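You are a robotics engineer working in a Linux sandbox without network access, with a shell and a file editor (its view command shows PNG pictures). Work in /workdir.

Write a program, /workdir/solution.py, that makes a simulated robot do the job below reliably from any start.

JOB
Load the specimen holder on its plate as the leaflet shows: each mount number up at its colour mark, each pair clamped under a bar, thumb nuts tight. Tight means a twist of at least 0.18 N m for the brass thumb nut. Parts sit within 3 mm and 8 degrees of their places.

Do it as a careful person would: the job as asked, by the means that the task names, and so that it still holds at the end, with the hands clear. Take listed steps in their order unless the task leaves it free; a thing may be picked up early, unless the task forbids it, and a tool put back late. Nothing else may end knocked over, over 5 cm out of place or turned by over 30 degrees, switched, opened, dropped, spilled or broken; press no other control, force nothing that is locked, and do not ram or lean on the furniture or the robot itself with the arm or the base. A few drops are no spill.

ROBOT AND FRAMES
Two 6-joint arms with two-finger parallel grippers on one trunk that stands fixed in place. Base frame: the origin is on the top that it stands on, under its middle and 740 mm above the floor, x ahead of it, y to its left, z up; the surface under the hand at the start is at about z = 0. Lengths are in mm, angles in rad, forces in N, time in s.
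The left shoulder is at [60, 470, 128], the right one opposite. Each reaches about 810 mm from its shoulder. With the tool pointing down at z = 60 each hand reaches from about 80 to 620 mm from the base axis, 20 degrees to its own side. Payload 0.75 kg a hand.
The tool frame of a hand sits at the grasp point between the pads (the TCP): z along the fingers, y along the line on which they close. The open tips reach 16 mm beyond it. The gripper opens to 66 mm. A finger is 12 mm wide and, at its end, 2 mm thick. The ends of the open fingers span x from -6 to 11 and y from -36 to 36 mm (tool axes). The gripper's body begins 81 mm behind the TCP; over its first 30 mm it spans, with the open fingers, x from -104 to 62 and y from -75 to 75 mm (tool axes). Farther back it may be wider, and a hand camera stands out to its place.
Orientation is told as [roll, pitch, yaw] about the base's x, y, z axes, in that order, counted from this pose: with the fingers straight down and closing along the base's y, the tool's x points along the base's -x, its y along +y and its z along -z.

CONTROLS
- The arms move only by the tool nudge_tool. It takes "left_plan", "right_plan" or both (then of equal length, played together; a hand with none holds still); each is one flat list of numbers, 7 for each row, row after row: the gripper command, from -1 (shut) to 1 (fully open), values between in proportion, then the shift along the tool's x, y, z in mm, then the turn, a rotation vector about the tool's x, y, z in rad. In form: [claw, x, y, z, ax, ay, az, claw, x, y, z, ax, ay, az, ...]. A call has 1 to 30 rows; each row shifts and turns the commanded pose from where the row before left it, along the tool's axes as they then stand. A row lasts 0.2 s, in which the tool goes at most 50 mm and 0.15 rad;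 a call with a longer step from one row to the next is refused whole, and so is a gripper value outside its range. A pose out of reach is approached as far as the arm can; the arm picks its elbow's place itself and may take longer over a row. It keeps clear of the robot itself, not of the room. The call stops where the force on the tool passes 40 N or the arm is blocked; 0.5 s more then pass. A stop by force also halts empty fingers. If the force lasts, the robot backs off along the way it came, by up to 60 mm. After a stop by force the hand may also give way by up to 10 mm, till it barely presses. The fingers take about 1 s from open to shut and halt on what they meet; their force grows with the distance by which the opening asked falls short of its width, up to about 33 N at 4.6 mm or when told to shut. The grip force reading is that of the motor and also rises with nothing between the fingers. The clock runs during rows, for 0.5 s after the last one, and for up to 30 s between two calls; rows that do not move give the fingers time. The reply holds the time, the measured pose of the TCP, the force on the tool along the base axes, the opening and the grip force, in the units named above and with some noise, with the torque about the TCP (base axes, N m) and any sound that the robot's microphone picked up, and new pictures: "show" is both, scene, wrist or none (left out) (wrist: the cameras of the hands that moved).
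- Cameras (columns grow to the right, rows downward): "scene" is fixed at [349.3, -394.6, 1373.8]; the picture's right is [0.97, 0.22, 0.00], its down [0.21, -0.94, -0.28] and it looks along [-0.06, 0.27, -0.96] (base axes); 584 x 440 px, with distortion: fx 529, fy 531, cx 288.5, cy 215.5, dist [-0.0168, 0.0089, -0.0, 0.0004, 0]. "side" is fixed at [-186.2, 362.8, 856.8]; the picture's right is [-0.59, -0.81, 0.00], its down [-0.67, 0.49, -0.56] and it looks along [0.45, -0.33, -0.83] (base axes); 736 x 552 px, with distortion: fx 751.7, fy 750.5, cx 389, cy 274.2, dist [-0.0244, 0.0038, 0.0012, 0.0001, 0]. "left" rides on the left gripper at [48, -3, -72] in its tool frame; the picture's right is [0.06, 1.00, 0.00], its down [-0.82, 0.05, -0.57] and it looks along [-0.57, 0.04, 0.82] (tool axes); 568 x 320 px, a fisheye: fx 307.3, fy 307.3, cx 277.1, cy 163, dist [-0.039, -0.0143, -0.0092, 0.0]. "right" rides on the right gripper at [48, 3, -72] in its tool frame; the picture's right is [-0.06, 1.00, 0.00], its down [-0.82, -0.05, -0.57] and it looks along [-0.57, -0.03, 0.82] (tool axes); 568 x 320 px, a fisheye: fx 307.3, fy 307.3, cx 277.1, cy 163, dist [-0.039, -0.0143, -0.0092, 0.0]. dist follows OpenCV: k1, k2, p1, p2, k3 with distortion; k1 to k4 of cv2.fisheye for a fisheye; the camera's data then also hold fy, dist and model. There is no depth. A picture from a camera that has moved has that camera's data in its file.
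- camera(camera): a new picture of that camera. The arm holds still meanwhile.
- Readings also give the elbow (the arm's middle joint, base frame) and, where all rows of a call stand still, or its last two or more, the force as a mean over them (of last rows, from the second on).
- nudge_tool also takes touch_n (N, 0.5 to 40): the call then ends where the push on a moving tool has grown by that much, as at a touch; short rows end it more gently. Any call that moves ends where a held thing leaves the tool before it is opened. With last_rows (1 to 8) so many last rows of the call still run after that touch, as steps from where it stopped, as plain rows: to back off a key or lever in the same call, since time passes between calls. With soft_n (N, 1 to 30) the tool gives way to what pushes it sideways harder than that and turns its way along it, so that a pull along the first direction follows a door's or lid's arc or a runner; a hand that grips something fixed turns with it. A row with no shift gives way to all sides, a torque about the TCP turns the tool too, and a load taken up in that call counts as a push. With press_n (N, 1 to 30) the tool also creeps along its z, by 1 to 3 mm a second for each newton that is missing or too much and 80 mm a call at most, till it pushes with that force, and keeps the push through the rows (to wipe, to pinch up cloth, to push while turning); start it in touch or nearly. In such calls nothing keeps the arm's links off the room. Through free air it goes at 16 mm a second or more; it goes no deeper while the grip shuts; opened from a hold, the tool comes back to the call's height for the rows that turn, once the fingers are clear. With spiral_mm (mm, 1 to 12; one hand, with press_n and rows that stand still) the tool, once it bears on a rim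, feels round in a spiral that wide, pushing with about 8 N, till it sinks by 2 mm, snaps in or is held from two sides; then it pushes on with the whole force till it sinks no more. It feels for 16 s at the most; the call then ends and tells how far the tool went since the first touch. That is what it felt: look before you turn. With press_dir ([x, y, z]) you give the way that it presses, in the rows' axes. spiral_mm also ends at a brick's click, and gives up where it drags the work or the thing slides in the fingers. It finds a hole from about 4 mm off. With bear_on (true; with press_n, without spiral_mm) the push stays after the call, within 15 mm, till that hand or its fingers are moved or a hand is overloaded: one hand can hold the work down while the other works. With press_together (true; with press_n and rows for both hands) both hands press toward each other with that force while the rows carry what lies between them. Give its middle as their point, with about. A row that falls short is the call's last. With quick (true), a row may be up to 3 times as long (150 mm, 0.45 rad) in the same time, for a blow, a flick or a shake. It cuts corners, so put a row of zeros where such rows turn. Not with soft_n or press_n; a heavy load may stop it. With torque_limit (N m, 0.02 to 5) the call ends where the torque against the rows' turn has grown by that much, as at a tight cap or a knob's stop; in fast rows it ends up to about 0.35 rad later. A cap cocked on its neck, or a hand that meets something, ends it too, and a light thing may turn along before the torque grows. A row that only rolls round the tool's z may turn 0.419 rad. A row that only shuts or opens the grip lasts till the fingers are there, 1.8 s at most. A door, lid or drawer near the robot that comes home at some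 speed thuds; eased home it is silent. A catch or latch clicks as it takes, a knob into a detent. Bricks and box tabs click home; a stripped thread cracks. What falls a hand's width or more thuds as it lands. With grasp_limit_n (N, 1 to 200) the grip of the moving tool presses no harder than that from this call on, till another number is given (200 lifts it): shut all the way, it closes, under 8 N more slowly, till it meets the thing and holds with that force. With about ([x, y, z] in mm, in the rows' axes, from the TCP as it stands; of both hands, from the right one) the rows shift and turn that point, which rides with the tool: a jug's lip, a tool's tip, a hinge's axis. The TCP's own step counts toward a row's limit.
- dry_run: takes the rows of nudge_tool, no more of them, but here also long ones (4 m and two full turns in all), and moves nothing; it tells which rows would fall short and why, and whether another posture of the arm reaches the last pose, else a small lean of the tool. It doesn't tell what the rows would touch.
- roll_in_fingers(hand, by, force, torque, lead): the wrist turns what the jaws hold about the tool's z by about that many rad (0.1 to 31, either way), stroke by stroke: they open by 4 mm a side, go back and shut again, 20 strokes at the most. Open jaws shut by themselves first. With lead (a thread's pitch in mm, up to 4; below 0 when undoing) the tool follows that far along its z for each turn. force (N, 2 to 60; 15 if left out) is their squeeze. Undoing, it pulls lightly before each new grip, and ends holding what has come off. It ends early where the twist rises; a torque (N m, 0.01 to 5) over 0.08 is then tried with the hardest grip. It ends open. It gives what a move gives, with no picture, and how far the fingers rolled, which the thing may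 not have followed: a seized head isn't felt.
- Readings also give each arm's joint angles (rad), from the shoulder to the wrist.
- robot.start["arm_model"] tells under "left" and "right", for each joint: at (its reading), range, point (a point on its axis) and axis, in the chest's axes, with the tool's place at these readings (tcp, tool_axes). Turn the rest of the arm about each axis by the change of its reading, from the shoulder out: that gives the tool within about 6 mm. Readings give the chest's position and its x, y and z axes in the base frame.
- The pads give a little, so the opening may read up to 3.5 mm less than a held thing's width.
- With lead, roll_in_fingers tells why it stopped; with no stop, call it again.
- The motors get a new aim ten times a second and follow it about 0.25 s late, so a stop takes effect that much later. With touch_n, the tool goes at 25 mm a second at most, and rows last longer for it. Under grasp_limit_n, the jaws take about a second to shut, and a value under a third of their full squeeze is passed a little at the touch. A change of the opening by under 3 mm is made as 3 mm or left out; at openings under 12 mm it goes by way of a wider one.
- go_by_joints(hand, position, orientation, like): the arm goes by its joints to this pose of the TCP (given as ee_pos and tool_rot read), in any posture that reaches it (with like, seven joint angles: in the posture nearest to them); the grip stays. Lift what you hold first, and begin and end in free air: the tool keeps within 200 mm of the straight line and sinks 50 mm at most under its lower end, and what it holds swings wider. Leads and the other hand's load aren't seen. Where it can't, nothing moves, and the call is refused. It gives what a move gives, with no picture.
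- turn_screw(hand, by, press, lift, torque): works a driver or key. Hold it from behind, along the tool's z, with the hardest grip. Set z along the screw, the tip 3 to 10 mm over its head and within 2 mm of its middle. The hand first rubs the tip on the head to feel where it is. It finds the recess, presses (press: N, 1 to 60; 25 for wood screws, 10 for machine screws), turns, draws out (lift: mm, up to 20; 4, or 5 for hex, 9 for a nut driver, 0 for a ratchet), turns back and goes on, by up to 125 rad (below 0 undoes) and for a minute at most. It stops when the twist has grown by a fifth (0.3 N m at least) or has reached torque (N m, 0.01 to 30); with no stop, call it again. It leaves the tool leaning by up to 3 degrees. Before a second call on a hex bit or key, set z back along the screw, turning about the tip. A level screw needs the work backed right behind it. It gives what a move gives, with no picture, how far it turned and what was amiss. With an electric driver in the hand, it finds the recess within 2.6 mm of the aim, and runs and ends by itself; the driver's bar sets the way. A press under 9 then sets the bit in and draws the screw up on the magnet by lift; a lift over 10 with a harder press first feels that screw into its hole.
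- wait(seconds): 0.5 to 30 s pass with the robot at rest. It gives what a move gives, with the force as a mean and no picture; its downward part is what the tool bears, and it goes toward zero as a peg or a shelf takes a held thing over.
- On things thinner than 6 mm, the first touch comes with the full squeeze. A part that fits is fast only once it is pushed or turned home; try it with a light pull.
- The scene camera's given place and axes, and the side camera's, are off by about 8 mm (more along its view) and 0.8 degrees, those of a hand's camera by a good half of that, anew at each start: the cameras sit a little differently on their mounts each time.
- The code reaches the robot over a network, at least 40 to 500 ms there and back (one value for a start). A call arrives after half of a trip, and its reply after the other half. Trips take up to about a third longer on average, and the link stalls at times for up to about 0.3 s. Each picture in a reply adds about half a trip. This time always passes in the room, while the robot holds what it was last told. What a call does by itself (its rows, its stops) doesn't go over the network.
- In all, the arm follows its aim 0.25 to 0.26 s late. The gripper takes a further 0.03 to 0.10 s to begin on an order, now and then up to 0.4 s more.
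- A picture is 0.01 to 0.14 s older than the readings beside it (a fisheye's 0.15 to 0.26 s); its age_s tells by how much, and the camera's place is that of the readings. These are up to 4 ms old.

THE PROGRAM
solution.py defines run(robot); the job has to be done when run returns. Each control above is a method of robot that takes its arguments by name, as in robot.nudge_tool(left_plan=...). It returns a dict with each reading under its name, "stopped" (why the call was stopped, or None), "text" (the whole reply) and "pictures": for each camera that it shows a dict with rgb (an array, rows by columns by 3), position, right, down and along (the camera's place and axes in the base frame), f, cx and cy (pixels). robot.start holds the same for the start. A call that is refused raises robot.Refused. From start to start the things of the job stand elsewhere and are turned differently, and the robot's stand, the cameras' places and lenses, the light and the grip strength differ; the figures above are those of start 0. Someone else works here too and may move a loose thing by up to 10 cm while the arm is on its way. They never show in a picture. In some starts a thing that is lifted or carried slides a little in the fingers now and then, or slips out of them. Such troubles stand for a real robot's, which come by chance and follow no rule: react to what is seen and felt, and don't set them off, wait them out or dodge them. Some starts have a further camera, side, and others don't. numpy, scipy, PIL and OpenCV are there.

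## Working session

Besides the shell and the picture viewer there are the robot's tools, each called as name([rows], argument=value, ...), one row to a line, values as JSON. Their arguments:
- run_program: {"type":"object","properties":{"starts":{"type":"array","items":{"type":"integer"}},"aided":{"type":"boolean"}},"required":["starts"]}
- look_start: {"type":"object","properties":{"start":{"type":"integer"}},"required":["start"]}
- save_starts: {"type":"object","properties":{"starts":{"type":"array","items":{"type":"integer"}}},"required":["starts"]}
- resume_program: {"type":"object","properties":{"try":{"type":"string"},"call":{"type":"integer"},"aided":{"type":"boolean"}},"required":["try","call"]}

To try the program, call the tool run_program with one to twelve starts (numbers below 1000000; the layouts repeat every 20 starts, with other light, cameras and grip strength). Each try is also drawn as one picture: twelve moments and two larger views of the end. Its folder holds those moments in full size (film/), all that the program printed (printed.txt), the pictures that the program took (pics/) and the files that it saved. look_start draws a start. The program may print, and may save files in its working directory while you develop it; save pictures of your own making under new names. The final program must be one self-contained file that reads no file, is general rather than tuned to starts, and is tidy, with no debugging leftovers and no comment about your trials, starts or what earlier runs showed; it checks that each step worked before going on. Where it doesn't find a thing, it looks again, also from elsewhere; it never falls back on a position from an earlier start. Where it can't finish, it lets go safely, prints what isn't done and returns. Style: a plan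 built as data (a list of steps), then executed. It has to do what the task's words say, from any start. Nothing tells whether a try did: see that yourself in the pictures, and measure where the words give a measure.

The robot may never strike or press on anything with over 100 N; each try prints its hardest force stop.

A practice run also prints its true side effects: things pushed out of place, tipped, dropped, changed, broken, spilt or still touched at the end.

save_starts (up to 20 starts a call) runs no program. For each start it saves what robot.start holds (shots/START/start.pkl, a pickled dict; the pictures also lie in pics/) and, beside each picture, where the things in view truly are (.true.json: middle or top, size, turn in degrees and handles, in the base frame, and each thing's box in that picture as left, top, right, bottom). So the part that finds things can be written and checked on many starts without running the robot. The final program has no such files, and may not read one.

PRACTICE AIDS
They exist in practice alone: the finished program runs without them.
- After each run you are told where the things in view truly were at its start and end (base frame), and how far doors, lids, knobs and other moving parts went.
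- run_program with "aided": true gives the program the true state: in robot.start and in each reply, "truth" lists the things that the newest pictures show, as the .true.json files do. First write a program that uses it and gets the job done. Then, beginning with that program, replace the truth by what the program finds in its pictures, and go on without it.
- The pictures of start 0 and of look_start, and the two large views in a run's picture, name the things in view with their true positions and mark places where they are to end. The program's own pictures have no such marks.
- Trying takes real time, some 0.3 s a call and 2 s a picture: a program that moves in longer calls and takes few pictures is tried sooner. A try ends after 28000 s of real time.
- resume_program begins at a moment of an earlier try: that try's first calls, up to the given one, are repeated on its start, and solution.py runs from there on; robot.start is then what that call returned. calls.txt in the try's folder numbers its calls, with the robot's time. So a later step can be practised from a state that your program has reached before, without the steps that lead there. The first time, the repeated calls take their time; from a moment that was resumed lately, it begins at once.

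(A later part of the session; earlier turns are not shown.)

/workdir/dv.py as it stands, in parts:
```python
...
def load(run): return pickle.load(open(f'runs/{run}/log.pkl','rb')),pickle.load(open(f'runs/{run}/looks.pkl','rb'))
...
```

View /workdir/start0/pics/000_side.png

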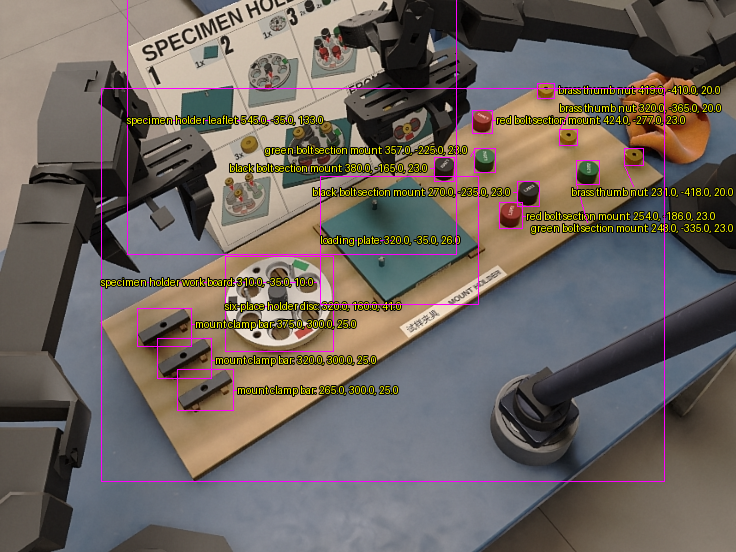

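View /workdir/v/leaf.png

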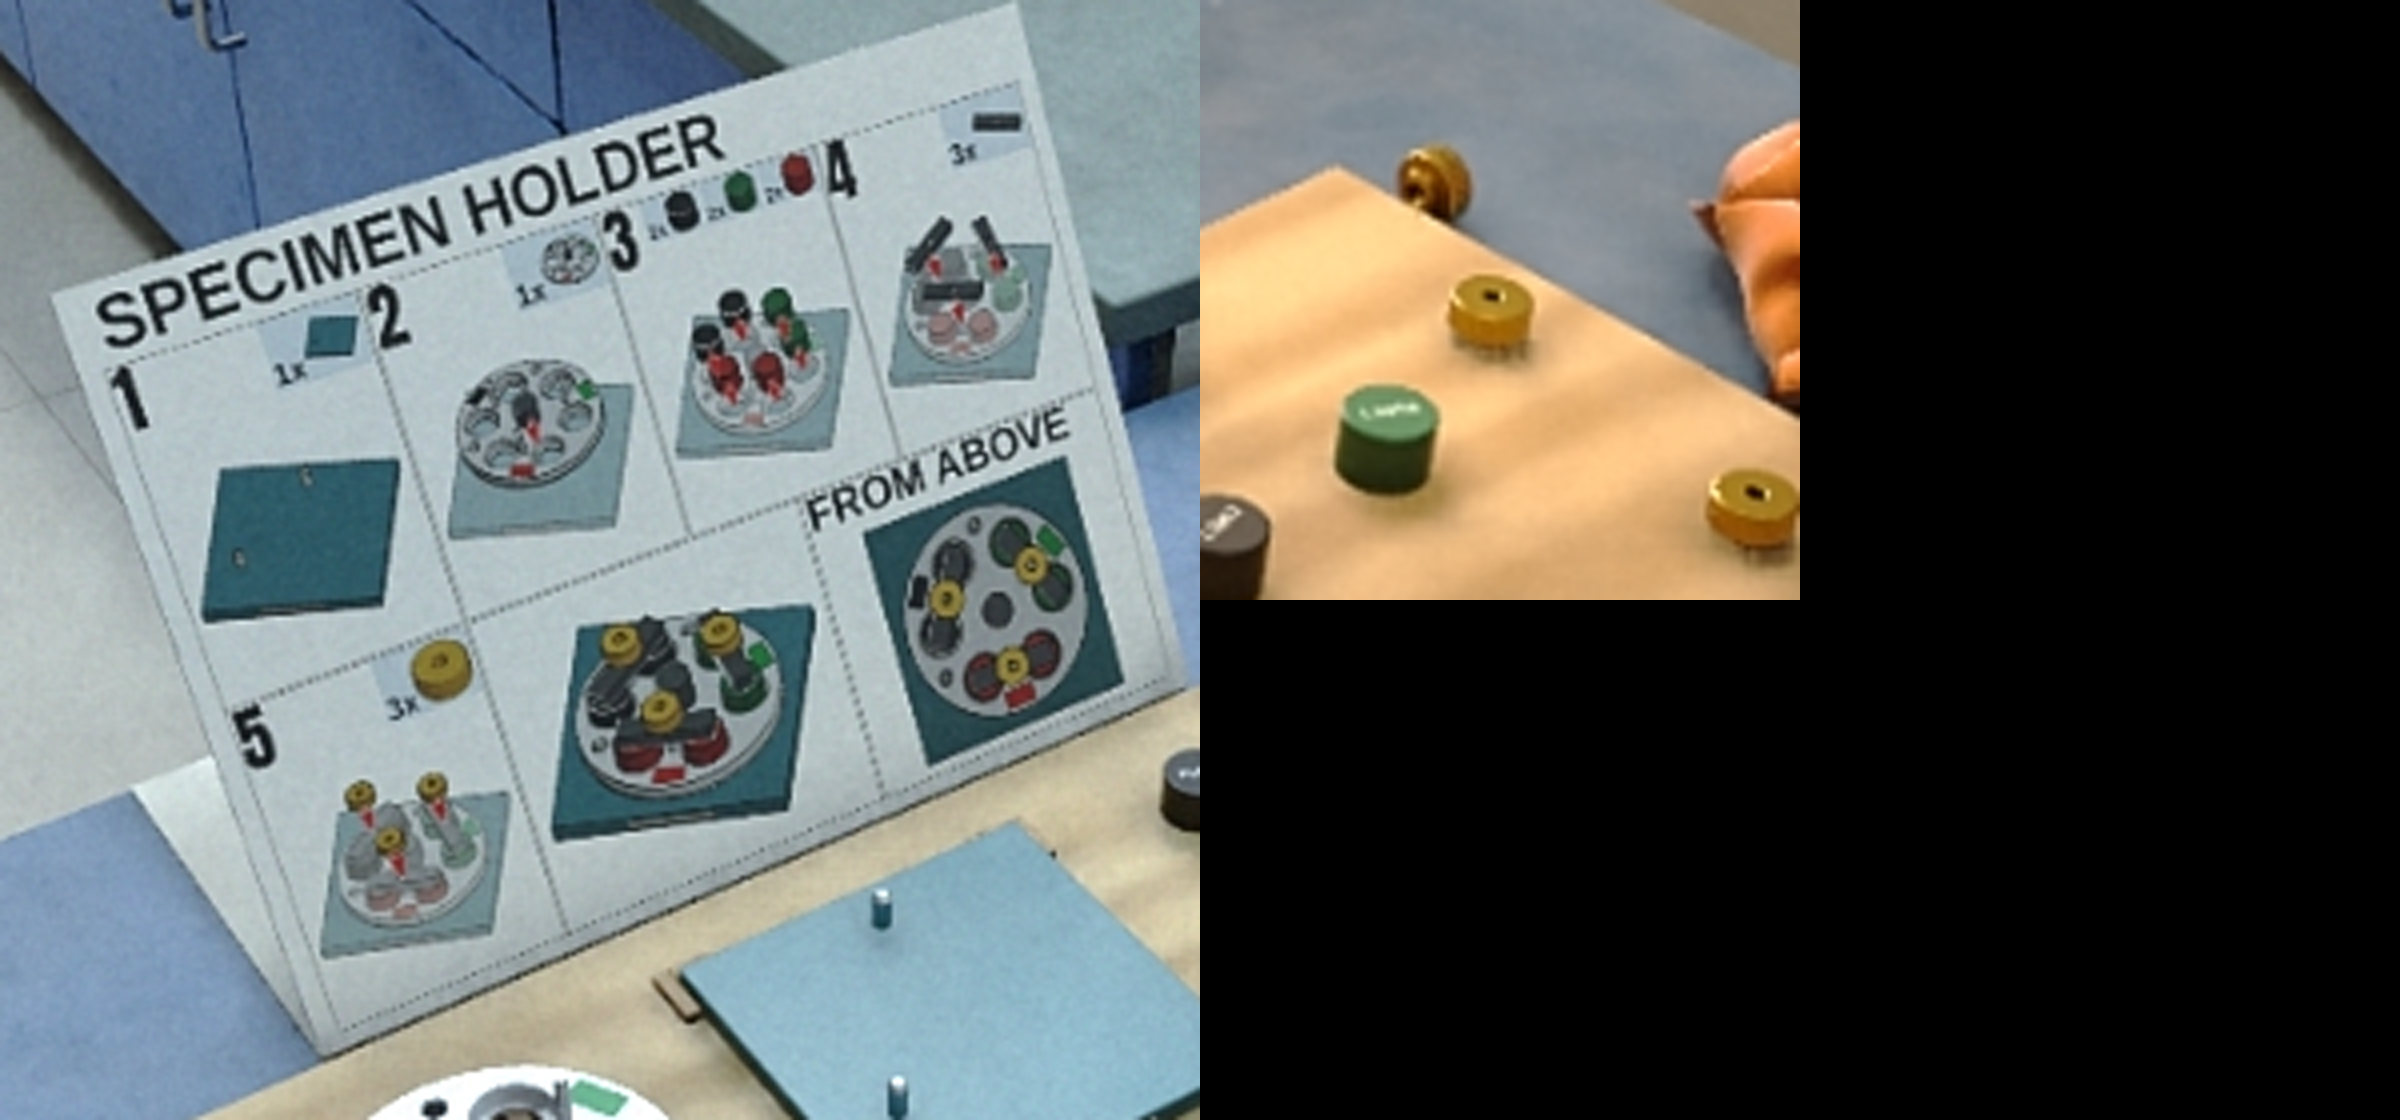

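View /workdir/runs/020_start2/film.png

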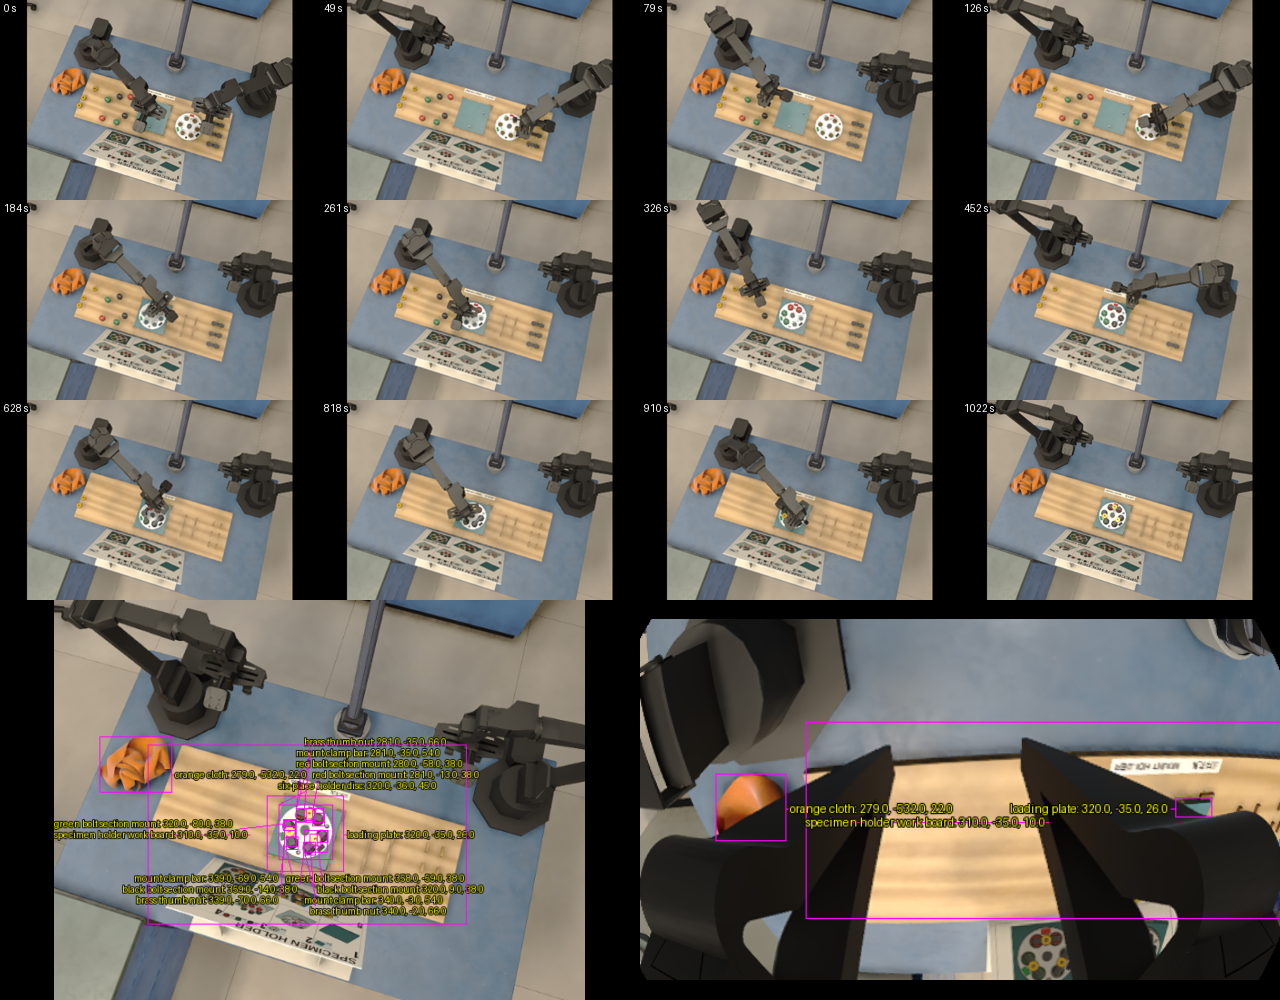

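```bash
cd /workdir && cat exp/n4.py; cut -c1-260 runs/021_start2/out.txt | sed 's/array//g; s/  */ /g' | tail -40
```

```text
import numpy as np
def run(robot):
    f=open('out.txt','w'); S={}
    def show(tag,r):
        T=r.get('truth',[]); nut=[t for t in T if 'nut' in t['name'] and t['centre'][2]>50 or 'disc' in t['name']]
        print(tag,r['right_ee_pos'],r['right_joint angles'][6],'F',r['right_ft_force'],'T',r['right_torque'][2],r['right_finger_gap'],r['right_grasp_force'],[(t['centre'][:2],t['yaw']) for t in nut],r['stopped'] or '',file=f,flush=True)
    def roll(a,n=1,g=-1,quiet=False,**k):
        r=robot.nudge_tool(right_plan=[g,0,0,0,0,0,a/n]*n,**k)
        if not quiet: show('roll %.2f/%d'%(a,n),r)
        return r
    def regrip(back):
        roll(0,2,0.1,True); roll(-back,int(back/0.41)+1,0.1,True); roll(0,2,-1,True)
    robot.camera(camera='right')
    roll(0)
    regrip(0.6)
    for i in range(8): roll(0.04)
    regrip(0.32); roll(0.2)
    regrip(0.2); roll(0.41)
    regrip(0.41); roll(0.41)
    regrip(0.41); roll(0.41)
    regrip(0.41); roll(0.82,2)
    regrip(0.82); roll(0.82,2)
    regrip(0.82); roll(1.64,4)
    regrip(1.64); roll(1.64,4)
    regrip(1.64)
    for i in range(8): roll(0.04)
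    roll(0,2,0.1)
    for t in (0.18,0.22):
        r=robot.roll_in_fingers(hand='right',by=0.6,force=40,torque=t,lead=1.0); show('builtin %.2f'%t,r)
roll 0.00/1 [288.1, -40.9, 80.9] -1.648 F [-0.9, -3.4, 0.6] T 0.07 24.6 23.2 [([320.0, -35.0], -91.0), ([281.0, -35.0], -122.0)] 
roll 0.04/1 [287.8, -40.5, 80.8] -2.224 F [0.5, 0.5, 1.7] T 0.19 24.6 23.2 [([320.0, -35.0], -90.0), ([281.0, -35.0], -122.0)] 
roll 0.04/1 [287.9, -40.1, 80.8] -2.18 F [0.6, -1.0, 3.1] T 0.21 24.8 22.4 [([320.0, -35.0], -91.0), ([281.0, -35.0], -123.0)] 
roll 0.04/1 [287.4, -40.2, 80.9] -2.133 F [-0.9, -0.5, 3.1] T 0.13 24.8 23.4 [([320.0, -35.0], -91.0), ([281.0, -35.0], -123.0)] 
roll 0.04/1 [287.8, -40.1, 80.8] -2.098 F [1.0, 0.6, 2.4] T 0.13 24.8 22.5 [([320.0, -35.0], -91.0), ([281.0, -35.0], -123.0)] 
roll 0.04/1 [288.3, -40.3, 80.8] -2.047 F [1.0, 0.5, 4.2] T 0.09 24.8 23.0 [([320.0, -35.0], -91.0), ([281.0, -35.0], -124.0)] 
roll 0.04/1 [288.4, -40.3, 80.7] -2.016 F [0.3, -1.9, 0.4] T 0.15 24.8 23.0 [([320.0, -35.0], -91.0), ([281.0, -35.0], -124.0)] 
roll 0.04/1 [288.8, -40.5, 80.7] -1.981 F [0.5, -1.0, -0.5] T 0.21 24.8 23.0 [([320.0, -35.0], -91.0), ([281.0, -35.0], -124.0)] 
roll 0.04/1 [289.4, -40.6, 80.9] -1.941 F [0.4, -1.0, 1.1] T 0.16 24.6 23.2 [([320.0, -35.0], -91.0), ([281.0, -35.0], -124.0)] 
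roll 0.20/1 [288.1, -40.3, 80.7] -2.058 F [1.0, -0.4, 1.7] T 0.14 24.8 23.2 [([320.0, -35.0], -90.0), ([281.0, -35.0], -124.0)] 
roll 0.41/1 [290.2, -41.1, 80.2] -1.852 F [0.0, -0.3, 3.0] T 0.18 24.6 23.0 [([320.0, -35.0], -91.0), ([281.0, -34.0], -125.0)] 
roll 0.41/1 [290.1, -40.9, 80.0] -1.859 F [1.4, 1.8, 3.3] T 0.23 24.6 22.7 [([320.0, -35.0], -91.0), ([281.0, -35.0], -125.0)] 
roll 0.41/1 [290.1, -40.8, 80.2] -1.855 F [0.1, -2.6, 1.6] T 0.22 24.8 23.3 [([320.0, -35.0], -91.0), ([281.0, -34.0], -126.0)] 
roll 0.82/2 [292.9, -45.4, 79.7] -1.431 F [-1.2, -7.9, 1.8] T 0.12 22.2 22.7 [([320.0, -35.0], -91.0), ([281.0, -34.0], -127.0)] 
roll 0.82/2 [288.6, -41.5, 80.0] -1.447 F [-1.6, -3.0, 0.1] T 0.21 24.6 23.0 [([320.0, -35.0], -91.0), ([281.0, -34.0], -128.0)] 
roll 1.64/4 [290.9, -48.5, 77.6] -0.599 F [1.9, 0.3, 0.6] T 0.0 0.0 18.3 [([324.0, -24.0], -90.0), ([285.0, -24.0], -129.0)] stopped in row 4 (right hand): the held thing left the tool; the commanded pose is now the measured one
roll 1.64/4 [289.4, -49.5, 78.5] -0.604 F [-0.7, -2.6, 1.6] T 0.0 0.0 17.7 [([323.0, -25.0], -90.0), ([284.0, -25.0], -129.0)] 
roll 0.04/1 [293.3, -49.1, 79.5] -2.204 F [1.0, -0.1, -0.2] T 0.01 0.0 18.2 [([323.0, -26.0], -90.0), ([284.0, -26.0], -129.0)] 
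roll 0.04/1 [293.1, -49.2, 79.4] -2.162 F [1.9, -0.1, 5.4] T 0.04 0.0 18.0 [([323.0, -26.0], -90.0), ([284.0, -26.0], -129.0)] 
roll 0.04/1 [293.0, -49.4, 79.2] -2.128 F [1.3, 0.1, 5.5] T 0.02 0.0 18.8 [([323.0, -26.0], -90.0), ([284.0, -26.0], -129.0)] 
roll 0.04/1 [292.8, -49.3, 79.3] -2.082 F [-0.1, -1.5, 2.5] T 0.01 0.0 17.9 [([323.0, -26.0], -90.0), ([284.0, -25.0], -129.0)] 
roll 0.04/1 [292.5, -49.3, 79.1] -2.049 F [-0.7, -0.9, 4.6] T 0.02 0.0 18.2 [([323.0, -26.0], -91.0), ([284.0, -25.0], -130.0)] 
roll 0.04/1 [292.3, -49.3, 79.1] -2.009 F [1.5, 0.0, 3.5] T 0.03 0.0 18.1 [([323.0, -26.0], -91.0), ([284.0, -25.0], -130.0)] 
roll 0.04/1 [292.1, -49.4, 79.1] -1.969 F [-1.4, -3.2, 5.5] T 0.06 0.0 18.4 [([323.0, -26.0], -91.0), ([284.0, -25.0], -130.0)] 
roll 0.04/1 [291.9, -49.5, 79.2] -1.923 F [-1.8, -4.0, 3.8] T 0.07 0.0 17.8 [([323.0, -25.0], -91.0), ([284.0, -25.0], -130.0)] 
roll 0.00/2 [292.6, -54.9, 80.1] -1.929 F [-3.3, -11.4, 6.8] T 0.11 33.1 0.0 [([328.0, -14.0], -91.0), ([289.0, -13.0], -130.0)] 
builtin 0.18 [290.6, -50.0, 79.7] -1.922 F [-0.9, 0.7, 0.4] T 0.03 0.0 17.4 [([328.0, -14.0], -91.0), ([289.0, -13.0], -130.0)] the jaws are shut, and hold nothing
builtin 0.22 [290.6, -50.0, 79.6] -1.922 F [0.0, -0.6, 0.0] T 0.01 0.0 17.7 [([328.0, -14.0], -91.0), ([289.0, -13.0], -130.0)] the jaws are shut, and hold nothing
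```

```bash
cd /workdir && cat > t1.py <<'E'
import pickle,sys,numpy as np
def show(run,lo=0,hi=1e9):
    log=pickle.load(open(f'runs/{run}/log.pkl','rb'))
    for name,k,r in log[1:]:
        if name=='nudge_tool' and lo<=r['n']<=hi:
            side='right' if 'right_plan' in k else 'left'; p=np.array(k[side+'_plan']).reshape(-1,7)
            if p[0,0]==-1 and 0<p[:,6].sum()<0.9 and not p[:,1:6].any():
                e=np.array(r[side+'_ee_pos']); nuts=[t for t in r.get('truth',[]) if 'nut' in t['name']]
                t=min(nuts,key=lambda t:np.linalg.norm(np.array(t['centre'])-e)) if nuts else {}
                print(r['n'],'step %.2f'%p[:,6].sum(),'q',r[side+'_joint angles'][6],'T',r[side+'_torque'][2],r[side+'_grasp_force'],t.get('yaw'),t.get('centre'))
show(sys.argv[1],int(sys.argv[2]),int(sys.argv[3]))
E
grep -n "tight" runs/020_start2/out.txt | cut -c1-250; ls runs/017_start1 runs/018_start1; tail -50 runs/018_start1/out.txt | cut -c1-200
```

```text
1:[243 0] STEP nut tight on the red pair
30:[330 688]    tight [0.   0.06 0.11 0.18 0.21 0.15 0.13 0.14 0.11] 0.0302368202053908 ('true', array([-39.,   0.,  66.]), -122.0, 0) 24.6 22.8
32:[333 692]  placed nut tight on the red pair 65 0.86 [-0.29  1.03  0.18] [-0.01 -1.09 -0.18] ('true', array([-39.,   0.,  66.]), -122.0, 0)
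33:[333 692] STEP nut tight on the green pair
65:[416 844]    tight [ 0.    0.02  0.03 -0.    0.01  0.04  0.01 -0.01 -0.01  0.03  0.02  0.04  0.07  0.14  0.22  0.21  0.23  0.19  0.11  0.17] 0.0354930141021286 ('true', array([ 19., -35.,  66.]), 18.0, 0) 24.3 22.2
67:[419 848]  placed nut tight on the green pair 64 0.8 [-0.68 -0.3  -0.6 ] [ 1.93  0.93 -1.21] ('true', array([ 19., -35.,  66.]), 18.0, 0)
68:[419 848] STEP nut tight on the black pair
97:[505 1005]    tight [0.   0.21 0.16 0.16 0.15 0.14 0.14 0.23] 0.03 ('true', array([20., 33., 66.]), -119.0, 0) 25.0 23.5
99:[508 1009]  placed nut tight on the black pair 66 0.84 [1.01 0.01 1.36] [1.52 0.12 0.04] ('true', array([20., 33., 66.]), -119.0, 0)
runs/017_start1:
calls.txt
film
film.png
out.txt
pics
printed.txt
solution.py

runs/018_start1:
calls.txt
film
film.png
out.txt
pics
printed.txt
solution.py
0 500.9 [276.9, 65.4, 85.5] [0.023, -0.026, 2.436] [1.066, 0.421, 0.0, 1.463, 0.031, 1.274, -2.791] F [0.6, 1.0, 6.0] T 0.01 24.8 32.9 [([320.0, 64.0, 45.0], -90.0), ([281.0, 64.0, 72.0], 157.0)]  [] 
builtin 560.7 [277.5, 66.3, 78.9] [-0.035, 0.028, -1.25] [1.065, 0.438, 0.0, 1.457, 0.03, 1.279, -0.194] F [1.4, -3.4, -0.7] T -0.04 59.0 0.1 [([320.0, 65.0, 45.0], -91.0), ([281.0, 65.0, 70.0], -47.0
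builtin 603.0 [277.4, 65.2, 78.2] [-0.038, 0.002, -1.787] [1.065, 0.436, 0.0, 1.463, 0.028, 1.271, -0.731] F [0.6, -0.7, 0.3] T 0.01 39.1 0.0 [([320.0, 65.0, 45.0], -90.0), ([281.0, 65.0, 68.0], 102.0
builtin 643.7 [278.1, 66.9, 77.8] [-0.04, -0.017, -2.33] [1.063, 0.438, 0.0, 1.463, 0.03, 1.274, -1.278] F [-1.2, 2.2, -0.6] T 0.04 39.2 0.1 [([320.0, 65.0, 45.0], -91.0), ([281.0, 66.0, 67.0], -110.0
builtin 688.4 [277.4, 59.6, 83.4] [-0.051, 0.012, -1.765] [1.07, 0.457, 0.0, 1.412, 0.031, 1.316, -0.705] F [-0.2, -0.1, -0.2] T 0.03 59.8 0.0 [([320.0, 64.0, 45.0], -90.0), ([281.0, 64.0, 66.0], 99.0
still 689.7 [277.4, 59.8, 83.5] [-0.051, 0.012, -1.767] [1.07, 0.457, 0.0, 1.412, 0.031, 1.316, -0.705] F [-1.6, 2.2, -0.6] T 0.01 39.8 0.0 [([320.0, 64.0, 45.0], -90.0), ([281.0, 64.0, 66.0], 99.0)] 
up 691.2 [276.7, 60.4, 102.2] [-0.066, 0.03, -1.768] [1.07, 0.454, 0.0, 1.354, 0.031, 1.4, -0.705] F [-1.0, -0.1, -2.2] T -0.01 39.8 0.0 [([320.0, 64.0, 45.0], -90.0), ([281.0, 64.0, 66.0], 99.0)]  []
```

```bash
cd /workdir && python t1.py 020_start2 315 332; echo; python t1.py 020_start2 400 418; echo; python t1.py 020_start2 490 506; echo; cut -c1-60,100-230 runs/017_start1/out.txt | tail -42
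```

```text
315 step 0.34 q 2.004 T 0.03 23.0 -33.0 [281.0, -36.0, 67.0]
316 step 0.34 q 2.347 T 0.03 22.9 -53.0 [281.0, -36.0, 67.0]
317 step 0.34 q 2.69 T -0.01 22.7 -72.0 [281.0, -36.0, 67.0]
318 step 0.10 q 2.794 T 0.02 23.0 -78.0 [281.0, -36.0, 67.0]
323 step 0.35 q -2.445 T 0.09 22.4 -98.0 [281.0, -35.0, 66.0]
324 step 0.34 q -2.115 T 0.14 23.5 -115.0 [281.0, -35.0, 66.0]
325 step 0.08 q -2.04 T 0.21 23.7 -117.0 [281.0, -35.0, 66.0]
326 step 0.07 q -1.97 T 0.24 23.3 -120.0 [281.0, -35.0, 66.0]
327 step 0.07 q -1.894 T 0.18 22.6 -122.0 [281.0, -35.0, 66.0]
328 step 0.08 q -1.815 T 0.16 22.9 -122.0 [281.0, -35.0, 66.0]
329 step 0.08 q -1.733 T 0.17 22.5 -122.0 [281.0, -35.0, 66.0]
330 step 0.08 q -1.651 T 0.14 22.8 -122.0 [281.0, -35.0, 66.0]

400 step 0.34 q -1.77 T 0.03 22.5 -150.0 [339.0, -69.0, 67.0]
401 step 0.34 q -1.433 T 0.04 23.6 -169.0 [339.0, -69.0, 67.0]
402 step 0.34 q -1.094 T 0.07 23.4 171.0 [339.0, -69.0, 67.0]
403 step 0.34 q -0.757 T 0.04 22.6 152.0 [339.0, -69.0, 67.0]
404 step 0.34 q -0.417 T 0.02 23.2 133.0 [339.0, -69.0, 67.0]
405 step 0.34 q -0.08 T 0.02 22.8 113.0 [339.0, -69.0, 67.0]
406 step 0.34 q 0.26 T 0.06 22.7 94.0 [339.0, -69.0, 67.0]
407 step 0.34 q 0.604 T 0.05 22.9 74.0 [339.0, -69.0, 67.0]
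408 step 0.34 q 0.939 T 0.07 23.0 55.0 [339.0, -69.0, 67.0]
409 step 0.34 q 1.272 T 0.1 22.6 36.0 [339.0, -69.0, 67.0]
410 step 0.33 q 1.602 T 0.18 23.9 24.0 [339.0, -69.0, 66.0]
411 step 0.08 q 1.676 T 0.25 23.0 23.0 [339.0, -69.0, 66.0]
412 step 0.07 q 1.744 T 0.24 23.1 21.0 [339.0, -69.0, 66.0]
413 step 0.07 q 1.808 T 0.26 23.0 19.0 [339.0, -69.0, 66.0]
414 step 0.07 q 1.878 T 0.22 22.9 18.0 [339.0, -70.0, 66.0]
415 step 0.07 q 1.955 T 0.14 23.1 18.0 [339.0, -70.0, 66.0]
416 step 0.08 q 2.019 T 0.2 22.2 18.0 [339.0, -70.0, 66.0]

490 step 0.35 q 1.339 T 0.0 23.3 -20.0 [340.0, -1.0, 67.0]
491 step 0.34 q 1.681 T 0.02 23.1 -40.0 [340.0, -1.0, 67.0]
492 step 0.34 q 2.028 T 0.05 23.3 -60.0 [340.0, -1.0, 67.0]
493 step 0.35 q 2.372 T 0.06 23.3 -80.0 [340.0, -1.0, 67.0]
494 step 0.34 q 2.707 T 0.11 22.9 -99.0 [340.0, -1.0, 66.0]
499 step 0.35 q -2.477 T 0.24 23.2 -117.0 [340.0, -2.0, 66.0]
500 step 0.07 q -2.402 T 0.19 22.9 -117.0 [340.0, -2.0, 67.0]
501 step 0.08 q -2.325 T 0.19 23.2 -118.0 [340.0, -2.0, 66.0]
502 step 0.08 q -2.239 T 0.18 22.8 -118.0 [340.0, -2.0, 66.0]
503 step 0.08 q -2.161 T 0.17 23.0 -118.0 [340.0, -2.0, 66.0]
504 step 0.08 q -2.087 T 0.17 23.5 -118.0 [340.0, -2.0, 66.0]
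505 step 0.07 q -2.019 T 0.26 23.5 -119.0 [340.0, -2.0, 66.0]

left_finger_gap: 38.5
left_grasp_force: 0.1
left_joint angles: [1.058, 0.419, 0.0, 1.48, 0.052, 1.232, -
left_elbow: [147.0, 316.1, 377.9]
right_ee_pos: [76.1, -270.2, 220.0]
right_tool_rot: [0.032, 0.002, 0.049]
right_ft_force: [0.0, 0.0, 0.7]
right_mean force: [0.03, -0.02, -0.13]
right_torque: [-0.01, 0.0, 0.02]
right_finger_gap: 38.3
right_grasp_force: 0.1
right_joint angles: [1.484, -0.55, 0.0, 2.103, 0.007, 1.555,
right_elbow: [50.9, -575.0, 414.9]
chest position: [-0.0, -0.1, 128.0]
chest axes: [[1.0, 0.0, 0.0], [0.0, 1.0, 0.0], [0.0, 0.0, 1.
fingers rolled: 0.122
strokes: 2
stopped: the twist at the wrist rose to the torque asked for
builtin [275.3, 65.6, 79.6] -2.505 lag -2.199 F [1.9, -3.0, .0], 90.0)]  ['fingers rolled: 2.007']
clock: 605.9
left_ee_pos: [275.3, 65.6, 79.6]
left_tool_rot: [0.04, -0.028, 2.735]
left_ft_force: [1.9, -3.0, 0.0]
left_mean force: [2.21, -3.68, -0.13]
left_torque: [-0.01, 0.02, 0.03]
left_finger_gap: 38.9
left_grasp_force: 0.1
left_joint angles: [1.061, 0.412, 0.0, 1.499, 0.052, 1.227, 
left_elbow: [144.9, 317.9, 378.9]
right_ee_pos: [76.1, -270.2, 220.0]
right_tool_rot: [0.032, 0.002, 0.049]
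right_ft_force: [-0.7, 0.7, 0.4]
right_mean force: [-0.03, 0.03, 0.12]
right_torque: [0.0, 0.02, 0.03]
right_finger_gap: 38.3
right_grasp_force: 0.0
right_joint angles: [1.484, -0.55, 0.0, 2.103, 0.007, 1.555,
right_elbow: [50.9, -575.0, 414.9]
chest position: [-0.0, -0.1, 128.0]
chest axes: [[1.0, 0.0, 0.0], [0.0, 1.0, 0.0], [0.0, 0.0, 1.
fingers rolled: 2.007
strokes: 2
```

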